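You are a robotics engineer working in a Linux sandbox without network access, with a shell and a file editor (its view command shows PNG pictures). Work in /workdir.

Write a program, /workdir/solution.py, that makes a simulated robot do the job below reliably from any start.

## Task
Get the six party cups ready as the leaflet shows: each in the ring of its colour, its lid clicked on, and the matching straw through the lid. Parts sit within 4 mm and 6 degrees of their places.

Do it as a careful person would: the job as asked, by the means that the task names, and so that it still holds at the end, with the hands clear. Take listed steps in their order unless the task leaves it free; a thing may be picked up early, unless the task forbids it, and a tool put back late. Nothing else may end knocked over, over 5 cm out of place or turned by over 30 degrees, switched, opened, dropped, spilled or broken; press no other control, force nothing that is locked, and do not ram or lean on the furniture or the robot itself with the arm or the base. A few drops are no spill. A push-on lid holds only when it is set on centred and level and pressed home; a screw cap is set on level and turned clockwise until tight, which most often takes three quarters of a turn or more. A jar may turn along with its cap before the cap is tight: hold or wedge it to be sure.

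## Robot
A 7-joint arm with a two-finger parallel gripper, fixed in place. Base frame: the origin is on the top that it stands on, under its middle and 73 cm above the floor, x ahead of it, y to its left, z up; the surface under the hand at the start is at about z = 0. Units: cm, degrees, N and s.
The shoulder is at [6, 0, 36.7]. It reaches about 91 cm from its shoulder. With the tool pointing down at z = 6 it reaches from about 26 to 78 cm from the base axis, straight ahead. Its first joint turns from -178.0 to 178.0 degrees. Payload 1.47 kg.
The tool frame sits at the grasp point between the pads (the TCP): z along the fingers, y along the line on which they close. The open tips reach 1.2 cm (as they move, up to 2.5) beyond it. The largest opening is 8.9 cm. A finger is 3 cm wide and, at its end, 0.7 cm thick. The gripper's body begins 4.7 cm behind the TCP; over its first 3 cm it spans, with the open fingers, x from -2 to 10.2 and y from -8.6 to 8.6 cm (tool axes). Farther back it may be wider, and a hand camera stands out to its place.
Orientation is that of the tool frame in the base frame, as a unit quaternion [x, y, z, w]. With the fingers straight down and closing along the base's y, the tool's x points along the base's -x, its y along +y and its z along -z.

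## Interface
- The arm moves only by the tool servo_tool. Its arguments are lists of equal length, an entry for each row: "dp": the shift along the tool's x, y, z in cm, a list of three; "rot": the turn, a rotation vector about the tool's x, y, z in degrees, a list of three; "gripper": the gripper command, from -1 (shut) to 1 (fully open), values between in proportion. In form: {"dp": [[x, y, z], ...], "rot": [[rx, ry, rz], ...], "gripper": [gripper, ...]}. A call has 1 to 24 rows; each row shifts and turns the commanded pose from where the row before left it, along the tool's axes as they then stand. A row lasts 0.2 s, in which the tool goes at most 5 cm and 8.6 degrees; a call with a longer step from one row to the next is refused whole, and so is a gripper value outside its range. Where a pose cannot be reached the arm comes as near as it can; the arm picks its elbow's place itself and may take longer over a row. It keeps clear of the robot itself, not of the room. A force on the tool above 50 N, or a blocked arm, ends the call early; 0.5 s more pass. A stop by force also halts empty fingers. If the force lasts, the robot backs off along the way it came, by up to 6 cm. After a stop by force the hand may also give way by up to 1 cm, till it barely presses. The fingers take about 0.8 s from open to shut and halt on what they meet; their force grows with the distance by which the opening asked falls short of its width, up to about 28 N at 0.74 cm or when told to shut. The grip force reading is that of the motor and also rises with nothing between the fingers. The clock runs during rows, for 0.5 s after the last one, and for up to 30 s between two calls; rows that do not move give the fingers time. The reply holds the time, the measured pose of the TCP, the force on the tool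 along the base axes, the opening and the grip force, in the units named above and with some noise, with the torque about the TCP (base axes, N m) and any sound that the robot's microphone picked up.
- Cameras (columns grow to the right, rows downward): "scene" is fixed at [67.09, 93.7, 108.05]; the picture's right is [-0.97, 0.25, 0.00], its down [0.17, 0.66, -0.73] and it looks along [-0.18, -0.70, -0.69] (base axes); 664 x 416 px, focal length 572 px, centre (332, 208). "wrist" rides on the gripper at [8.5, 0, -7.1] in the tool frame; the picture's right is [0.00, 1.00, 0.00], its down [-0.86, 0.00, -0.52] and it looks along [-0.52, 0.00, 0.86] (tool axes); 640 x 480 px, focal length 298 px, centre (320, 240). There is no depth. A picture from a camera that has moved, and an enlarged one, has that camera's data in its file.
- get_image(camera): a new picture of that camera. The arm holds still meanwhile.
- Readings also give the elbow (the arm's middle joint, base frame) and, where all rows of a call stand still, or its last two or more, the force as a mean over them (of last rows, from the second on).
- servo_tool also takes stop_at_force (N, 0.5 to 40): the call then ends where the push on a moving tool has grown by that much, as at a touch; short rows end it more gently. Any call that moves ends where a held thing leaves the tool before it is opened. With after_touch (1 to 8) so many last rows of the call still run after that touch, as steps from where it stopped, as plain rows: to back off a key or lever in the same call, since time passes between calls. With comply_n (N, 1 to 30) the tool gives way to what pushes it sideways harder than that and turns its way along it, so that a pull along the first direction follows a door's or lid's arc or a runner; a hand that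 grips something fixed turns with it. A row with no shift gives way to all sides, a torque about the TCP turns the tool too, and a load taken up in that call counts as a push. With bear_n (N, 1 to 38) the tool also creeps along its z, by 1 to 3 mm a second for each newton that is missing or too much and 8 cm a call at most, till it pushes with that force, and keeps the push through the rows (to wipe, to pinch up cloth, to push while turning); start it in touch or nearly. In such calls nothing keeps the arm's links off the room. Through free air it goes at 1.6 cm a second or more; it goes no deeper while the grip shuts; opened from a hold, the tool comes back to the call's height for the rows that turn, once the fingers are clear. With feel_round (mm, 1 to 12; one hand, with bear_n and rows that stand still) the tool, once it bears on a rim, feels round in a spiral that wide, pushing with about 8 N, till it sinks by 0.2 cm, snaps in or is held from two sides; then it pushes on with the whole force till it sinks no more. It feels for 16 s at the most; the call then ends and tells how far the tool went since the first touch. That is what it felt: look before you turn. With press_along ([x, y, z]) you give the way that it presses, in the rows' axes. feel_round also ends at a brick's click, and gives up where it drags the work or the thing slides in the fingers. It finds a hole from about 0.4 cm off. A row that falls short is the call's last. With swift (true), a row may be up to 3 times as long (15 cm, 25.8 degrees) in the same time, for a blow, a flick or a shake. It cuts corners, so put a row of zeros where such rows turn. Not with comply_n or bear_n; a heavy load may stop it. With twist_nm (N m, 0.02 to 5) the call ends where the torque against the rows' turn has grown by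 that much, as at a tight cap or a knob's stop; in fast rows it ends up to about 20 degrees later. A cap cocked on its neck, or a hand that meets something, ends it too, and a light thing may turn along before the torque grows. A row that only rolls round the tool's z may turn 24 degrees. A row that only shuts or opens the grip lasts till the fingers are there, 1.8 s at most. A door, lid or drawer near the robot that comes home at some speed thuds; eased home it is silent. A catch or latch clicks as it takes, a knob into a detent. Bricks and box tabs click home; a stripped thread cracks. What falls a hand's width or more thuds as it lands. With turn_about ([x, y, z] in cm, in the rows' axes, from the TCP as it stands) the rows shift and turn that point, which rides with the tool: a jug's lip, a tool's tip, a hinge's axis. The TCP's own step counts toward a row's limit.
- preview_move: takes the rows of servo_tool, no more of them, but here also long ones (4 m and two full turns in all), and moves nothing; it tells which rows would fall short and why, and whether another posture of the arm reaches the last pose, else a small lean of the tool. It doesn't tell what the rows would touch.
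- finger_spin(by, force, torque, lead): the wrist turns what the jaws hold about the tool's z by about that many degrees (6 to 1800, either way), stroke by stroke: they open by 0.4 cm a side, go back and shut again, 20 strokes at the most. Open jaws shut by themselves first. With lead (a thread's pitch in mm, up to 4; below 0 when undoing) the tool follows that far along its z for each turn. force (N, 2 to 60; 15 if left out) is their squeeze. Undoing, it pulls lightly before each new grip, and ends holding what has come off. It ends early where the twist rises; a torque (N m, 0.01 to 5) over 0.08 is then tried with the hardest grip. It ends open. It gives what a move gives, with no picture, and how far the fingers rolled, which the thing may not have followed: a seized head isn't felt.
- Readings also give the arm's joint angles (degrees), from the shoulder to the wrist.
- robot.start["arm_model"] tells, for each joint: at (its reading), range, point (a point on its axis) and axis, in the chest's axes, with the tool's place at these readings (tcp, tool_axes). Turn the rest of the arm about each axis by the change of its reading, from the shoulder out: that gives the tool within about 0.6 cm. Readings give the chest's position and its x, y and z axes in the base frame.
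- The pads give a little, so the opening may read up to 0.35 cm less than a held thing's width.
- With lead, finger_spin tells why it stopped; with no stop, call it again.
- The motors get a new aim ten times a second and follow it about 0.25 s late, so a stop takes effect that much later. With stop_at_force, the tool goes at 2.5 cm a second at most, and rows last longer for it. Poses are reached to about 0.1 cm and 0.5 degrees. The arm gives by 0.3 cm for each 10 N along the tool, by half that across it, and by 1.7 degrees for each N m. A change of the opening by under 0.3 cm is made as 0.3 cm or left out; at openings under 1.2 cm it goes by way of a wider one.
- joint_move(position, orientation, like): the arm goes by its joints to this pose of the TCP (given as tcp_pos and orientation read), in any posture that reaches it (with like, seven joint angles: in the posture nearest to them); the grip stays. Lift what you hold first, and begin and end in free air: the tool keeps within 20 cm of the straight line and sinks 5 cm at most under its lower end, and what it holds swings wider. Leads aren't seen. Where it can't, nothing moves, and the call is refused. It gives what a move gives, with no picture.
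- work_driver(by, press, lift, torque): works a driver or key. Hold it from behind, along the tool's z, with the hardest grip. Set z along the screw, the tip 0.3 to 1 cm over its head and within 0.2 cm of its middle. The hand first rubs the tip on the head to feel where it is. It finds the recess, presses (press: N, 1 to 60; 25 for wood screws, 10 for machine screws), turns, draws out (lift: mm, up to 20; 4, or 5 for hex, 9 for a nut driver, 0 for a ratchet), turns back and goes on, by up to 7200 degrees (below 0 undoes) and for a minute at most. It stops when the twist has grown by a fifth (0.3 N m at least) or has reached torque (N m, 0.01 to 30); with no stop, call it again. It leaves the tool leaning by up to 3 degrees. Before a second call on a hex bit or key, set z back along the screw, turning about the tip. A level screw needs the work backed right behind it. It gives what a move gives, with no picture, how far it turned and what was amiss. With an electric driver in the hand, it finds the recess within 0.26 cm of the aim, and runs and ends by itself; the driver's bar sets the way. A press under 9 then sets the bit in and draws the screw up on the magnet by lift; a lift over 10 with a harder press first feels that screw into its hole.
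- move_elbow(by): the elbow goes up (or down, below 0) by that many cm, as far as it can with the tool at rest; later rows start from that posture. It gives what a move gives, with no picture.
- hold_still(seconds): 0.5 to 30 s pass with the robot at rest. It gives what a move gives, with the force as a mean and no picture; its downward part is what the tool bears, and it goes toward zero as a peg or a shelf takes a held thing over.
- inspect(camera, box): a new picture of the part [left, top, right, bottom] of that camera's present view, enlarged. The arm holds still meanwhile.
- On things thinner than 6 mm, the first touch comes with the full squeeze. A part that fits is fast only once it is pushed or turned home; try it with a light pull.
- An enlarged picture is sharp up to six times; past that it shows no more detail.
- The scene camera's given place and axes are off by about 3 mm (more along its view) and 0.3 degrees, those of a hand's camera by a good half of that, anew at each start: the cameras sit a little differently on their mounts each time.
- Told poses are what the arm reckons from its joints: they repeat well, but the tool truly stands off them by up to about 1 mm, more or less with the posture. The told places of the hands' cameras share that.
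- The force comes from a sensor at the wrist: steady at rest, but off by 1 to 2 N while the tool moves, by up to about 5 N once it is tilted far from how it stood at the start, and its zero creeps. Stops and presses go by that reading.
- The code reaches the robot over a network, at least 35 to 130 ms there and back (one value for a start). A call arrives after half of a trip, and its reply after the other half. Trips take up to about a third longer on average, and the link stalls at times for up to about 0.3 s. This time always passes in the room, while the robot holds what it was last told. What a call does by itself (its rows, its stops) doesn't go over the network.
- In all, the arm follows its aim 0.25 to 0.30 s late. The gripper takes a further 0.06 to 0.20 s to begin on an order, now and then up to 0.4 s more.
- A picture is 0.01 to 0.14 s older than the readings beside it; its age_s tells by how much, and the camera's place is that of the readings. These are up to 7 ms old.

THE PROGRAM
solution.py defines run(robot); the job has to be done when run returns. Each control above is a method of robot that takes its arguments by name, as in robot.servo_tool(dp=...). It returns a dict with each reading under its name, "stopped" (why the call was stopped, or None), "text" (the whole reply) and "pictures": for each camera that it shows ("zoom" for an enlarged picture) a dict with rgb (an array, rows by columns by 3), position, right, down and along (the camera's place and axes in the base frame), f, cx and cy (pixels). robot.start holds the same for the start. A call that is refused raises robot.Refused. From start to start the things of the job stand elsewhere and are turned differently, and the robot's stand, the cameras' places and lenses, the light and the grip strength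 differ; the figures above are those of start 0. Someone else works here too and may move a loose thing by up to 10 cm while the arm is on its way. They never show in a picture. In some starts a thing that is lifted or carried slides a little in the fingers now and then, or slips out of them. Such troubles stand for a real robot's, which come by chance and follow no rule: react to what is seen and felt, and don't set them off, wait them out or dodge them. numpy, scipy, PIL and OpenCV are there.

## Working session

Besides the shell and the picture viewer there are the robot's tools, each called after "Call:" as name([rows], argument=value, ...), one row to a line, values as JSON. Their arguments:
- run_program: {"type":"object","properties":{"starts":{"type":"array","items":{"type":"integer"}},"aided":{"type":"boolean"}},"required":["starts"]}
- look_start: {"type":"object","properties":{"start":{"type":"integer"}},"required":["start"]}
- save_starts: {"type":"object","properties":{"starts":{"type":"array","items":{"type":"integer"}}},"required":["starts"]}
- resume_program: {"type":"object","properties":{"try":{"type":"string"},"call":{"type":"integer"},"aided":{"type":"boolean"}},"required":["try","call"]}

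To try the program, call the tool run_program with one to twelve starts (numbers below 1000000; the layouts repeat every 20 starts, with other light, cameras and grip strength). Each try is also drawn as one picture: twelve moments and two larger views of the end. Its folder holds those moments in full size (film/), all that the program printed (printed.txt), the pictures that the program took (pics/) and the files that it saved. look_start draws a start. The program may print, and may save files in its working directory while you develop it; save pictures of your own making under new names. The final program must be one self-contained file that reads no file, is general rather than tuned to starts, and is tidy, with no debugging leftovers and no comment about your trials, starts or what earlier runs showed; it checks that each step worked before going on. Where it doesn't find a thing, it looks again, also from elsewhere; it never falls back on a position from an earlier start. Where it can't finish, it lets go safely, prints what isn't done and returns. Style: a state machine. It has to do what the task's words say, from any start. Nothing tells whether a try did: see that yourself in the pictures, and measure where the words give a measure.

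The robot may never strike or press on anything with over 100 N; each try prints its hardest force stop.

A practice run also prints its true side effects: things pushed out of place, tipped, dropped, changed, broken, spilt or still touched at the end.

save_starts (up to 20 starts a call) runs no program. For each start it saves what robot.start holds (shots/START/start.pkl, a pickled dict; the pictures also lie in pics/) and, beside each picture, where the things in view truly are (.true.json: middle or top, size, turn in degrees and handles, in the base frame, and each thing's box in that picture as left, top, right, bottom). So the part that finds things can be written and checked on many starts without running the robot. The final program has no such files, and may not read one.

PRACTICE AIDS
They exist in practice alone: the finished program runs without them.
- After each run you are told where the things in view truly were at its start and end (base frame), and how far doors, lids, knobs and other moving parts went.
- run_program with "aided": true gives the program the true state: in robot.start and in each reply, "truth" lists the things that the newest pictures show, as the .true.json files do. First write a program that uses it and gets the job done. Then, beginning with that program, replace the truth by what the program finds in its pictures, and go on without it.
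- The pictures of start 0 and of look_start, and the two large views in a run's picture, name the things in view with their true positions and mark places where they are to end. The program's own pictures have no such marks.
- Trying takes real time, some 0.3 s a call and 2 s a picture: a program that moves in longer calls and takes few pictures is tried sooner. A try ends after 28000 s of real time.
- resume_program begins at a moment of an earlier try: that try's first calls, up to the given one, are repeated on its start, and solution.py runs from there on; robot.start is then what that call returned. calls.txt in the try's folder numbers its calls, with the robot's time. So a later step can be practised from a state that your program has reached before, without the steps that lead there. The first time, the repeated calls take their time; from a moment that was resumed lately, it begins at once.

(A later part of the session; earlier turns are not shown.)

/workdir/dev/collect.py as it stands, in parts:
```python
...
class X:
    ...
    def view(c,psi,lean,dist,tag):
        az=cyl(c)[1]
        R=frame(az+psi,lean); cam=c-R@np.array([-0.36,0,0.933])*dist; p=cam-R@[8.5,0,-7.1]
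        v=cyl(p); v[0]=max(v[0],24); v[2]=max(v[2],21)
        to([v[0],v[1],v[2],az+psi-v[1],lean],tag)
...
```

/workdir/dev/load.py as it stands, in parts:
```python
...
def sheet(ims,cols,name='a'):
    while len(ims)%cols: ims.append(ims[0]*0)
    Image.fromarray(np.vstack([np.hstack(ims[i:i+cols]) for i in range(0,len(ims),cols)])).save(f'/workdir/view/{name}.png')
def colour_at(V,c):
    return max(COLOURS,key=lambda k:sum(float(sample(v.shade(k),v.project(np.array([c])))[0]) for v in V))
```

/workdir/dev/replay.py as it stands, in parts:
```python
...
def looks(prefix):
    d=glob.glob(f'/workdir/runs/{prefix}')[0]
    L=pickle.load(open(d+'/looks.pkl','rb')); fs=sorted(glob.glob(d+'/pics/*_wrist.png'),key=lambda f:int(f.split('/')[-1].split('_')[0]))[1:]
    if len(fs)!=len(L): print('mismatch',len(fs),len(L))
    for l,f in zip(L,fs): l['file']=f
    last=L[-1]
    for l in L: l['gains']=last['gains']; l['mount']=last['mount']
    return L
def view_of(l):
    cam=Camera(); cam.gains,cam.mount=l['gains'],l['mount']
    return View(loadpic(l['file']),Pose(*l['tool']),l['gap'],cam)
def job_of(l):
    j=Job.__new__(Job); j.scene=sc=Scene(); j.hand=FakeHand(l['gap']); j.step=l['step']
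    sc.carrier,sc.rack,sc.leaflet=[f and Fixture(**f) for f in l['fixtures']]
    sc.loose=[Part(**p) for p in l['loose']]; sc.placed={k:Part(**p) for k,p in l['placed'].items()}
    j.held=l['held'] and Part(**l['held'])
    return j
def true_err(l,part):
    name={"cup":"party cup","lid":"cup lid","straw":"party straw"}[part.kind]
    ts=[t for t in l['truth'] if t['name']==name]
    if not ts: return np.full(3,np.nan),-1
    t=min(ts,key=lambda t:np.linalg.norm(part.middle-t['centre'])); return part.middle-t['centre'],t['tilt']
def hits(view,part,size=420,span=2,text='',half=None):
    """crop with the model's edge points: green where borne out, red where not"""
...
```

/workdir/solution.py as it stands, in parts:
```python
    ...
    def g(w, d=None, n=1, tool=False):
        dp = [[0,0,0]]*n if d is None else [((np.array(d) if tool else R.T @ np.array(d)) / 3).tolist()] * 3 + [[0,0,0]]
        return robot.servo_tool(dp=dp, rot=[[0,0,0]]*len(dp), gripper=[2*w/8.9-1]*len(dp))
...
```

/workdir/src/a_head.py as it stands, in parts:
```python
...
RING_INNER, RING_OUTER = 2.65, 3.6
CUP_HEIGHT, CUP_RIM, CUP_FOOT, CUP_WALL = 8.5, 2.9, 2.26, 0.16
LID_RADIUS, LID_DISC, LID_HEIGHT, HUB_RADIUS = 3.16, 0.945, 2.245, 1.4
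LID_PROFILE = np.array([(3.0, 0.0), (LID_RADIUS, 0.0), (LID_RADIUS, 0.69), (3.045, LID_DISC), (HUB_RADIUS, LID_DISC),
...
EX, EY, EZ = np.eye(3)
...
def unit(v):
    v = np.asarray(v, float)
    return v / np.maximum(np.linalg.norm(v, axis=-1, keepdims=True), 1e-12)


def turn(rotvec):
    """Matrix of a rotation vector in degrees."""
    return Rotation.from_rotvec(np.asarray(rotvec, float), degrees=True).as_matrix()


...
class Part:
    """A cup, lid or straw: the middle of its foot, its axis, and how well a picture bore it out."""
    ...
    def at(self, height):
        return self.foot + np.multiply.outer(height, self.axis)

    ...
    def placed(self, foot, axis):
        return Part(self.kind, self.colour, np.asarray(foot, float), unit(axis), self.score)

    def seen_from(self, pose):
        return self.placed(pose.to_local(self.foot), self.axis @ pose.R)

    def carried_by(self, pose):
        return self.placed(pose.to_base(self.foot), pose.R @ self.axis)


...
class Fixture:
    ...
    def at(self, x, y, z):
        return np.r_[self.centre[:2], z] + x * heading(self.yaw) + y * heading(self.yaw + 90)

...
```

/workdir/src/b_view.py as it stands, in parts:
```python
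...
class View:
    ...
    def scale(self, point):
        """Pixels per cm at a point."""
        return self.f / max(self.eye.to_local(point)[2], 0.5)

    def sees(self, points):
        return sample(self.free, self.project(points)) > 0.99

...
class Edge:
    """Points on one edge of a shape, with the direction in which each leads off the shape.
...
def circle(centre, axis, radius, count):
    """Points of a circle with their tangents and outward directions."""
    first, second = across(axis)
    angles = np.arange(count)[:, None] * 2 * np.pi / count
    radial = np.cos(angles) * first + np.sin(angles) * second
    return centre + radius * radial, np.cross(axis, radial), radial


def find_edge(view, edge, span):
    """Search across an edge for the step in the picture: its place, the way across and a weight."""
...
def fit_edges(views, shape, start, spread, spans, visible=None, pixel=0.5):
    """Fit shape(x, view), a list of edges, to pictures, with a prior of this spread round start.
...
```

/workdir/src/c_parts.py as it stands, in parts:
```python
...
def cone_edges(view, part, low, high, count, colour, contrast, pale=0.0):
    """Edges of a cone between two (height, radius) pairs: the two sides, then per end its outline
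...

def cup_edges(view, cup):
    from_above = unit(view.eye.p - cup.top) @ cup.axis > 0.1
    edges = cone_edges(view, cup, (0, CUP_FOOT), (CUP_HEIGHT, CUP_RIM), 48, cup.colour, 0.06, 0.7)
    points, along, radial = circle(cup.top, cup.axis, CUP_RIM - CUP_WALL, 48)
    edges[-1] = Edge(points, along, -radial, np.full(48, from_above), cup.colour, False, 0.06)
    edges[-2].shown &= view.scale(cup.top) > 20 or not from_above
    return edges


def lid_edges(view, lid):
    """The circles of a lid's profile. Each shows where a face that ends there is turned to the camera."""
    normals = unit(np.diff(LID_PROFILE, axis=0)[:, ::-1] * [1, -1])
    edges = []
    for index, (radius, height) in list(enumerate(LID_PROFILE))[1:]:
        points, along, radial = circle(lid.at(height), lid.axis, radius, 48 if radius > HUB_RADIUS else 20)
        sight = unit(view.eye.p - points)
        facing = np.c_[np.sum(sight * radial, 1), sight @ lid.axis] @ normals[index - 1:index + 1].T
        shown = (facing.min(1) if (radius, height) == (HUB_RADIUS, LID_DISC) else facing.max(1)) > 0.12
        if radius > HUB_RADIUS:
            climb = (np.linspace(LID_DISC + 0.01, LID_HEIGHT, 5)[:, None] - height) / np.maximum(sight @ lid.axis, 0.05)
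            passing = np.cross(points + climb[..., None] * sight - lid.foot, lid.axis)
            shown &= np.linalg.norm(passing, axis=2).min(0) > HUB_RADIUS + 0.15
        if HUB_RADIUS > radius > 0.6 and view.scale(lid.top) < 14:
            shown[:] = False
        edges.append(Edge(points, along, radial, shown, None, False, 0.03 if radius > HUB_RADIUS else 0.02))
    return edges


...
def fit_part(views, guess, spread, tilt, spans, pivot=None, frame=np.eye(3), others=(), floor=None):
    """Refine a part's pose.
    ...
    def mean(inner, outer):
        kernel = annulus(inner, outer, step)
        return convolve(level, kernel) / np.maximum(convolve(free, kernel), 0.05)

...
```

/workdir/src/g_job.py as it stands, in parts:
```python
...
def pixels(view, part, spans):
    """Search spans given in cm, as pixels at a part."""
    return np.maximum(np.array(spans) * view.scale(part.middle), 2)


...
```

```bash
cd /workdir && grep -h "check_hold" runs/01[123]_*/trace.txt | awk '{k=$2; if ($3=="cup") k="cup"; for(i=1;i<=NF;i++) if ($i ~ /^s[01]\./) printf "%s:%s ", k, substr($i,2)}' | tr ' ' '\n' | sort | awk -F: '{a[$1]=a[$1]" "$2} END{for(k in a) print k, a[k]}'; sed -n '/#92 /,/#106 /p' runs/013_start14/trace.txt | cut -c1-210; cat dev/t10.py; cat dev/load.py
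```

```text
lid  0.82 0.82 0.83 0.85 0.86 0.88 0.89 0.91 0.91 0.92 0.92 0.92 0.92 0.93 0.93 0.93 0.93 0.93 0.94 0.95 0.96 0.96 0.98 0.98
cup  0.50 0.54 0.57 0.57 0.59 0.61 0.61 0.62 0.63 0.63 0.64 0.64 0.64 0.65 0.65 0.66 0.66 0.67 0.67 0.67 0.67 0.67 0.67 0.68 0.69 0.70 0.70 0.70 0.71 0.72 0.72 0.72 0.73 0.73 0.73 0.74 0.76 0.77 0.77 0.78 0.79 0.79 0.79 0.80 0.81 0.81 0.82 0.82 0.82 0.83 0.83 0.84 0.84 0.85 0.85 0.86 0.87 0.90 0.93 0.96
   #92 servo n12 t149 p[81.26 12.72  8.32] F[-0.1 -0.1  0. ] g7.32/0.2 q[ 5 63  5 73 -3 16 -4] 
   #93 servo n2 t150 p[81.15 12.74  8.17] F[ 0.  -0.2  0.1] g7.32/0.1 q[ 5 63  5 73 -3 16 -4] 
   #94 servo n2 t152 p[81.18 12.67  8.38] F[ 0.2 -0.1  1.4] g5.60/8.4 q[ 6 62  5 74 -3 16 -4] 
   #95 servo n6 t153 p[80.08 12.35 15.62] F[ 0.3 -0.1 -0.4] g5.60/7.8 q[ 5 51  6 81 -3 20 -3] 
== carry ('cup', 'red') cpu 23
   #97 servo n17 t158 p[44.08 -1.55 21.01] F[ 0.1 -0.3 -0.1] g5.55/8.6 q[-16 -15  16 162  15  12 -11] 
   #98 picture
   check_hold red cup [-3.35 -0.4   7.22] tilt 154.9 s0.50 axis [ 24.13   3.08 -51.88] err [ 0.62 -0.29 -0.12] true tilt 15
   check_carrier [42.73  4.32] 165.4 s0.92
== line_up ('cup', 'red') cpu 24
   #99 servo n5 t160 p[49.64 -1.81 20.98] F[-0.2 -0.4 -0.4] g5.55/8.1 q[-33  -5  31 155  -9   4  10] 
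   #100 servo n5 t162 p[49.57 -1.79 15.63] F[-0.1 -0.1 -0.2] g5.55/8.1 q[-38  10  25 146 -80   2  68] 
   #101 picture
   check_hold red cup [-4.01 -0.29  6.93] tilt 149.8 s0.57 axis [ 28.72   2.1  -49.54] err [ 0.23 -0.34 -0.06] true tilt 9
   #102 servo n2 t163 p[49.57 -1.74 14.57] F[-0.1 -0.3 -0.1] g5.55/8.0 q[ -45   14   33  140 -123    5  110] 
== set_cup ('cup', 'red') cpu 24
   #103 servo n10 t165 p[49.65 -1.73 13.32] F[-0.3 -0.2 -0.3] g5.48/6.3 q[ -45   17   34  140 -126    7  112] stopped in row 5: the force on the tool changed by as much as was asked; the commanded pose now lies
== recover ('cup', 'red') the cup does not go down into its ring cpu 24
   #104 picture
from replay import *
ims=[]
for run in ('009_start0','009_start4','009_start14'):
    for l in looks(run):
        if not l['step']: continue
        j=job_of(l); v=view_of(l); st=l['state']
        if (st=='carry' and l['step'][0]=='lid') or (st=='release' and l['step'][0]=='cup'):
            if st=='carry': j.check_hold(v); j.check_carrier(v)
            j.check_placed(v,'cup',l['step'][1]); s=j.scene.placed['cup',l['step'][1]]
            e,t=true_err(l,s); tr=s.middle-e
            print(run,l['n'],st,s.colour,'top-true',s.top-tr-[0,0,4.2],'top-slot',(s.top-j.scene.carrier.slot(s.colour))[:2],'axis',s.axis[:2]*57.3,'%.2f'%s.score,t,'view',unit(v.eye.p-s.top))
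            if st=='carry': ims.append(hits(v,s,400,half=v.scale(s.top)*5.5))
sheet(ims[:8],4)
from common import *
import glob,time
for f in sorted(glob.glob('/workdir/src/[a-h]_*.py')): exec(compile(open(f).read(),f,'exec'))
np.set_printoptions(precision=2,suppress=True,linewidth=220)
def draw(view,edges,scale=2,im=None,col=(0,255,0)):
    if im is None: im=cv2.resize(np.uint8(np.clip(view.rgb**0.8*255,0,255)),None,fx=scale,fy=scale,interpolation=cv2.INTER_CUBIC)
    for e in edges:
        for uv,s in zip(view.project(e.points),e.shown):
            if s: cv2.circle(im,tuple(np.int32(np.clip(uv*scale-0.5,-5000,5000)*16)),12,col,-1,cv2.LINE_AA,4)
    return im
def views_of(D):
    cam=Camera(); cam.gains,cam.mount=pickle.load(open('/workdir/dev/cal.pkl','rb'))[D['name']]
    return [View(p,Pose(p['tcp'],Rotation.from_quat(p['quat']).as_matrix()),8.88,cam) for p in D['pics']]
def crop(view,part,size=320,half=None,edges=None,text=''):
    c=view.project(part.middle); half=half or view.scale(part.middle)*max(part.length*0.55,4.2); k=size/2/half
    M=np.float32([[k,0,size/2-k*(c[0]-.5)-.5],[0,k,size/2-k*(c[1]-.5)-.5]])
    im=cv2.warpAffine(np.uint8(np.clip(view.rgb,0,1)**0.75*255),M,(size,size),flags=cv2.INTER_CUBIC)
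    for e in (part_edges(view,part) if edges is None else edges):
        for uv,s in zip(view.project(e.points),e.shown):
            if s: cv2.circle(im,tuple(np.int32(np.clip((uv-c)*k+size/2-0.5,-5000,5000)*16)),11,(0,255,255),-1,cv2.LINE_AA,4)
    cv2.putText(im,text,(3,12),0,0.4,(255,255,0),1)
    return im
def sheet(ims,cols,name='a'):
    while len(ims)%cols: ims.append(ims[0]*0)
    Image.fromarray(np.vstack([np.hstack(ims[i:i+cols]) for i in range(0,len(ims),cols)])).save(f'/workdir/view/{name}.png')
def colour_at(V,c):
    return max(COLOURS,key=lambda k:sum(float(sample(v.shade(k),v.project(np.array([c])))[0]) for v in V))
```

```bash
cd /workdir/dev && cat > t13.py <<'E'
from replay import *
L=[l for l in looks('013_start14') if l['held']]
ims=[]
for l in L[-4:]:
    j=job_of(l); v=view_of(l); g=j.held.carried_by(v.tool)
    print(l['n'],l['state'],j.held.foot,j.held.axis*57.3)
    best=[]
    for sw in range(-24,25,8):
        R=turn(sw*v.tool.R[:,1]); piv=v.tool.p+v.tool.R[:,2]
        gg=g.placed(piv+R@(g.foot-piv),R@g.axis)
        pivot=float(np.clip((piv-gg.foot)@gg.axis,0,gg.length))
        t=time.time(); s=fit_part([v],gg,(0.4,0.15,0.5),5,pixels(v,gg,(0.6,0.35,0.2,0,0)),pivot,v.tool.R)
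        print('  ',sw,'%.2f'%s.score,s.seen_from(v.tool).foot,s.seen_from(v.tool).axis*57.3,*true_err(l,s),'%.1f'%s.tilt,'%.2fs'%(time.time()-t)); best.append(s)
    ims.append(hits(v,max(best,key=lambda s:s.score),450))
sheet(ims,4)
E
python3 t13.py
```

```text
78 line_up [3.98 0.07 7.19] [-28.73  -0.64 -49.57]
   -24 0.13 [2.18 0.1  8.42] [ -9.63  -1.06 -56.48] [-0.87 -0.04 -0.54] 0 20.5 0.04s
   -16 0.51 [3.82 0.12 7.43] [-25.01  -1.46 -51.53] [-0.13 -0.03 -0.25] 0 4.4 0.03s
   -8 0.54 [3.95 0.08 7.24] [-28.03  -0.72 -49.97] [-0.18 -0.05 -0.13] 0 1.0 0.03s
   0 0.67 [3.98 0.07 7.19] [-28.76  -0.66 -49.56] [-0.18 -0.04 -0.11] 0 0.4 0.03s
   8 0.64 [4.17 0.03 6.82] [-32.84   0.38 -46.96] [-0.19 -0.08  0.11] 0 4.9 0.03s
   16 0.34 [5.44 0.05 6.23] [-41.68  -1.   -39.31] [ 0.35  0.01 -0.19] 0 16.6 0.03s
   24 0.15 [6.18 0.45 5.07] [-45.92  -3.08 -34.13] [ 1.11 -0.24  0.27] 0 23.4 0.03s
98 carry [-2.83 -0.01  7.82] [ 19.85   0.12 -53.75]
   -24 0.75 [-5.53 -0.19  6.52] [ 37.06   1.62 -43.67] [-0.57 -0.35 -0.45] 15 20.0 0.04s
   -16 0.71 [-4.89 -0.19  6.85] [ 33.05   1.59 -46.78] [-0.21 -0.37 -0.43] 15 14.9 0.03s
   -8 0.65 [-4.16 -0.25  7.07] [ 28.99   2.09 -49.38] [ 0.2  -0.36 -0.3 ] 15 10.2 0.03s
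   0 0.49 [-3.34 -0.47  7.18] [ 24.55   3.21 -51.67] [ 0.65 -0.24 -0.08] 15 5.9 0.03s
   8 0.22 [-2.    0.08  7.95] [ 15.56  -0.66 -55.14] [ 1.45 -0.53 -0.33] 15 4.7 0.03s
   16 0.21 [-1.57  0.14  8.41] [  8.47  -1.2  -56.66] [ 1.47 -0.56 -0.69] 15 11.9 0.03s
   24 0.13 [-0.08  0.2   8.39] [ -1.75  -1.8  -57.25] [ 2.14 -0.6  -0.37] 15 22.2 0.03s
101 line_up [-3.35 -0.4   7.22] [ 24.13   3.08 -51.88]
   -24 0.37 [-5.89 -0.38  5.56] [ 42.7    2.12 -38.16] [-0.75 -0.2   0.06] 9 23.3 0.04s
   -16 0.79 [-4.88 -1.17  6.56] [ 33.61   8.42 -45.63] [-0.24  0.08 -0.22] 9 12.7 0.03s
   -8 0.79 [-4.75 -1.1   6.63] [ 32.84   7.94 -46.28] [-0.17  0.05 -0.21] 9 11.6 0.03s
   0 0.64 [-4.13 -0.32  7.08] [ 28.77   2.53 -49.49] [ 0.18 -0.35 -0.25] 9 5.3 0.03s
   8 0.36 [-1.94  0.11  7.35] [ 15.73  -1.52 -55.08] [ 1.22 -0.5   0.4 ] 9 10.0 0.03s
   16 0.33 [-1.92 -0.03  7.56] [ 11.86   0.27 -56.06] [ 1.04 -0.5   0.17] 9 13.2 0.03s
   24 0.22 [-0.54 -0.63  7.85] [  0.69   4.3  -57.13] [ 1.64 -0.22  0.19] 9 24.2 0.03s
104 recover [-4.01 -0.29  6.93] [ 28.72   2.1  -49.54]
   -24 0.68 [-6.2  -0.21  4.96] [ 45.68   1.27 -34.57] [-0.75 -0.13 -0.05] 10 22.8 0.03s
   -16 0.72 [-5.49 -0.25  5.75] [ 40.5    1.52 -40.5 ] [-0.3  -0.14 -0.19] 10 14.9 0.03s
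   -8 0.70 [-4.95 -0.83  6.  ] [ 37.22   5.56 -43.21] [-0.    0.12 -0.1 ] 10 11.0 0.03s
   0 0.69 [-4.55 -0.85  6.19] [ 34.81   5.62 -45.17] [ 0.21  0.13 -0.04] 10 8.1 0.03s
   8 0.43 [-2.52  0.1   7.05] [ 21.03  -0.22 -53.3 ] [ 1.19 -0.41  0.27] 10 9.0 0.03s
   16 0.28 [-2.02 -0.35  7.3 ] [ 15.09   2.66 -55.21] [ 1.31 -0.19  0.2 ] 10 14.8 0.03s
   24 0.23 [-1.02 -0.19  7.92] [  6.53   1.12 -56.92] [ 1.86 -0.28 -0.04] 10 23.6 0.03s
```

View /workdir/view/a.png

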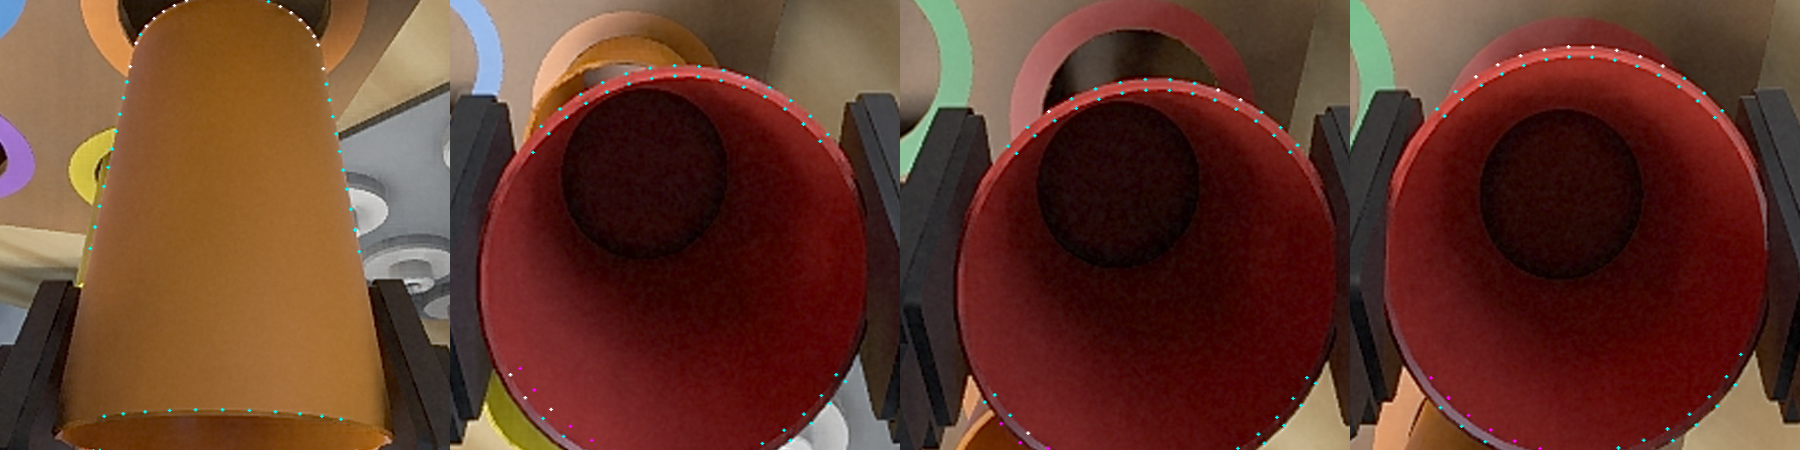

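```bash
cd /workdir && python3 - <<'E'
import re
p='src/c_parts.py'; s=open(p).read()
old=s[s.index('def cup_edges'):s.index('def lid_edges')]
new='''def cup_edges(view, cup):
    """A cup's outline, its mouth, and as much of its floor as shows through the mouth."""
    height = (view.eye.p - cup.foot) @ cup.axis
    from_above = unit(view.eye.p - cup.top) @ cup.axis > 0.1
    edges = cone_edges(view, cup, (0, CUP_FOOT), (CUP_HEIGHT, CUP_RIM), 48, cup.colour, 0.06, 0.7)
    points, along, radial = circle(cup.top, cup.axis, CUP_RIM - CUP_WALL, 48)
    edges[-1] = Edge(points, along, -radial, np.full(48, from_above), cup.colour, False, 0.06)
    edges[-2].shown &= view.scale(cup.top) > 20 or not from_above
    points, along, radial = circle(cup.at(CUP_FLOOR[1]), cup.axis, CUP_FLOOR[0], 36)
    at_mouth = points + (view.eye.p - points) * (CUP_HEIGHT - CUP_FLOOR[1]) / max(height - CUP_FLOOR[1], 1.0)
    shown = from_above & (np.linalg.norm(at_mouth - cup.top, axis=1) < CUP_RIM - CUP_WALL - 0.12)
    return edges + [Edge(points, along, radial, shown, None, False, 0.025)]


'''
s=s.replace(old,new); open(p,'w').write(s)
p='src/a_head.py'; s=open(p).read()
s=s.replace("CUP_HEIGHT, CUP_RIM, CUP_FOOT, CUP_WALL = 8.5, 2.9, 2.26, 0.16","CUP_HEIGHT, CUP_RIM, CUP_FOOT, CUP_WALL = 8.5, 2.9, 2.26, 0.16\nCUP_FLOOR = (2.1, 0.2)")
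open(p,'w').write(s)
E
cd dev && cat > t14.py <<'E'
from replay import *
import load
rows=[];ims=[]
for run in ('013_start14','013_start2','013_start7','011_start4','011_start0','009_start0'):
  for l in looks(run):
    if not l['step'] or l['step'][0]!='cup' or l['state'] not in('approach','release'): continue
    v=view_of(l); j=job_of(l)
    for t in l['truth']:
        if t['name']!='party cup' or t['tilt']>0: continue
        c=np.array(t['centre']); col=colour_at([v],c+[0,0,3])
        g=Part('cup',col,c-[0,0,4.25],EZ)
        e=cup_edges(v,g)[-1]
        if e.shown.mean()<0.5 or v.sees(e.points).mean()<0.9: continue
        def shape(x,view):
            load.CUP_FLOOR=(x[3],x[4]); return load.cup_edges(view,g.placed(g.foot+x[:3],EZ))
        def vis(x,view):
            es=shape(x,view); return es
        x,sc=fit_edges([v],shape,[0,0,0,2.1,0.2],[0.2,0.2,0.02,0.3,0.001],(6,4,2,2))
        load.CUP_FLOOR=(x[3],x[4])
        e=load.cup_edges(v,g.placed(g.foot+x[:3],EZ))[-1]; tt,n,w,u=find_edge(v,e,2)
        print(run,l['n'],col,x,'%.2f'%sc,'floor w %.2f'%(w.sum()/max(u.sum(),1)),'d %.0f'%np.linalg.norm(v.eye.p-c)); ims.append(hits(v,g.placed(g.foot+x[:3],EZ),300))
        load.CUP_FLOOR=(2.1,0.2)
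sheet(ims[:12],6)
E
python3 t14.py | head -40
```

```text
013_start2 151 orange [-0.04  0.09 -0.01  2.26  0.2 ] 0.67 floor w 1.00 d 20
013_start7 62 orange [ 0.01 -0.02 -0.    2.16  0.2 ] 0.77 floor w 0.97 d 20
013_start7 81 red [ 0.02 -0.07 -0.    2.17  0.2 ] 0.39 floor w 1.00 d 22
013_start7 81 yellow [-0.01 -0.   -0.    2.27  0.2 ] 0.67 floor w 1.00 d 23
013_start7 103 orange [ 0.04  0.01 -0.01  2.26  0.2 ] 0.60 floor w 0.95 d 19
013_start7 123 yellow [ 0.02 -0.06 -0.01  2.24  0.2 ] 0.77 floor w 1.00 d 19
013_start7 144 purple [ 0.06 -0.01 -0.01  2.24  0.2 ] 0.73 floor w 1.00 d 19
013_start7 147 yellow [ 0.08 -0.12  0.    2.19  0.2 ] 0.37 floor w 1.00 d 20
013_start7 167 red [-0.06  0.01 -0.    2.31  0.2 ] 0.58 floor w 1.00 d 21
013_start7 167 green [-0.01  0.03 -0.    2.23  0.2 ] 0.63 floor w 1.00 d 21
009_start0 146 orange [ 0.07  0.05 -0.    2.22  0.2 ] 0.70 floor w 1.00 d 22
009_start0 146 blue [ 0.01  0.01 -0.    2.23  0.2 ] 0.62 floor w 1.00 d 22
```

View /workdir/view/a.png

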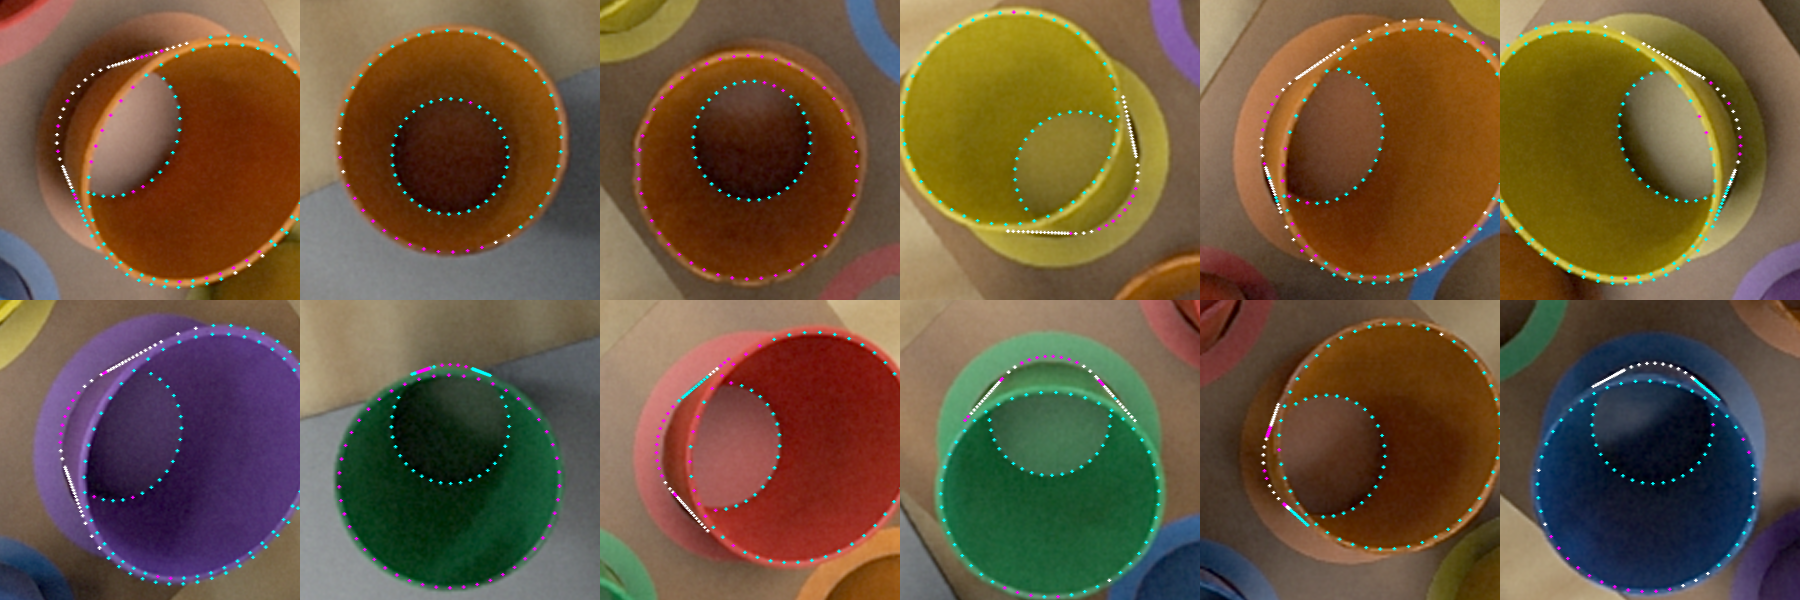

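```bash
cd /workdir/dev && sed -i 's/\[0.2,0.2,0.02,0.3,0.001\]/[0.2,0.2,0.02,0.3,1.0]/' t14.py && python3 t14.py | head -40
```

```text
013_start2 151 orange [-0.04  0.09 -0.01  2.23  0.31] 0.68 floor w 0.88 d 20
013_start7 62 orange [-0.01 -0.05 -0.    2.06  1.34] 0.77 floor w 1.00 d 20
013_start7 81 red [ 0.02 -0.07 -0.    2.18  0.13] 0.39 floor w 1.00 d 22
013_start7 81 yellow [-0.01  0.   -0.    2.19  0.48] 0.68 floor w 1.00 d 23
013_start7 103 orange [ 0.04  0.01 -0.01  2.22  0.39] 0.61 floor w 1.00 d 19
013_start7 123 yellow [ 0.03 -0.06 -0.01  2.24  0.2 ] 0.77 floor w 1.00 d 19
013_start7 144 purple [ 0.07  0.   -0.01  2.16  0.53] 0.72 floor w 0.95 d 19
013_start7 147 yellow [-0.1  -0.23  0.    2.25 -0.62] 0.43 floor w 1.00 d 20
013_start7 167 red [-0.07  0.02 -0.    2.16  0.74] 0.55 floor w 1.00 d 21
013_start7 167 green [-0.02  0.03 -0.    2.18  0.44] 0.66 floor w 1.00 d 21
009_start0 146 orange [ 0.08  0.06 -0.    2.17  0.54] 0.69 floor w 0.96 d 22
009_start0 146 blue [ 0.02  0.01 -0.    2.19  0.39] 0.64 floor w 1.00 d 22
```

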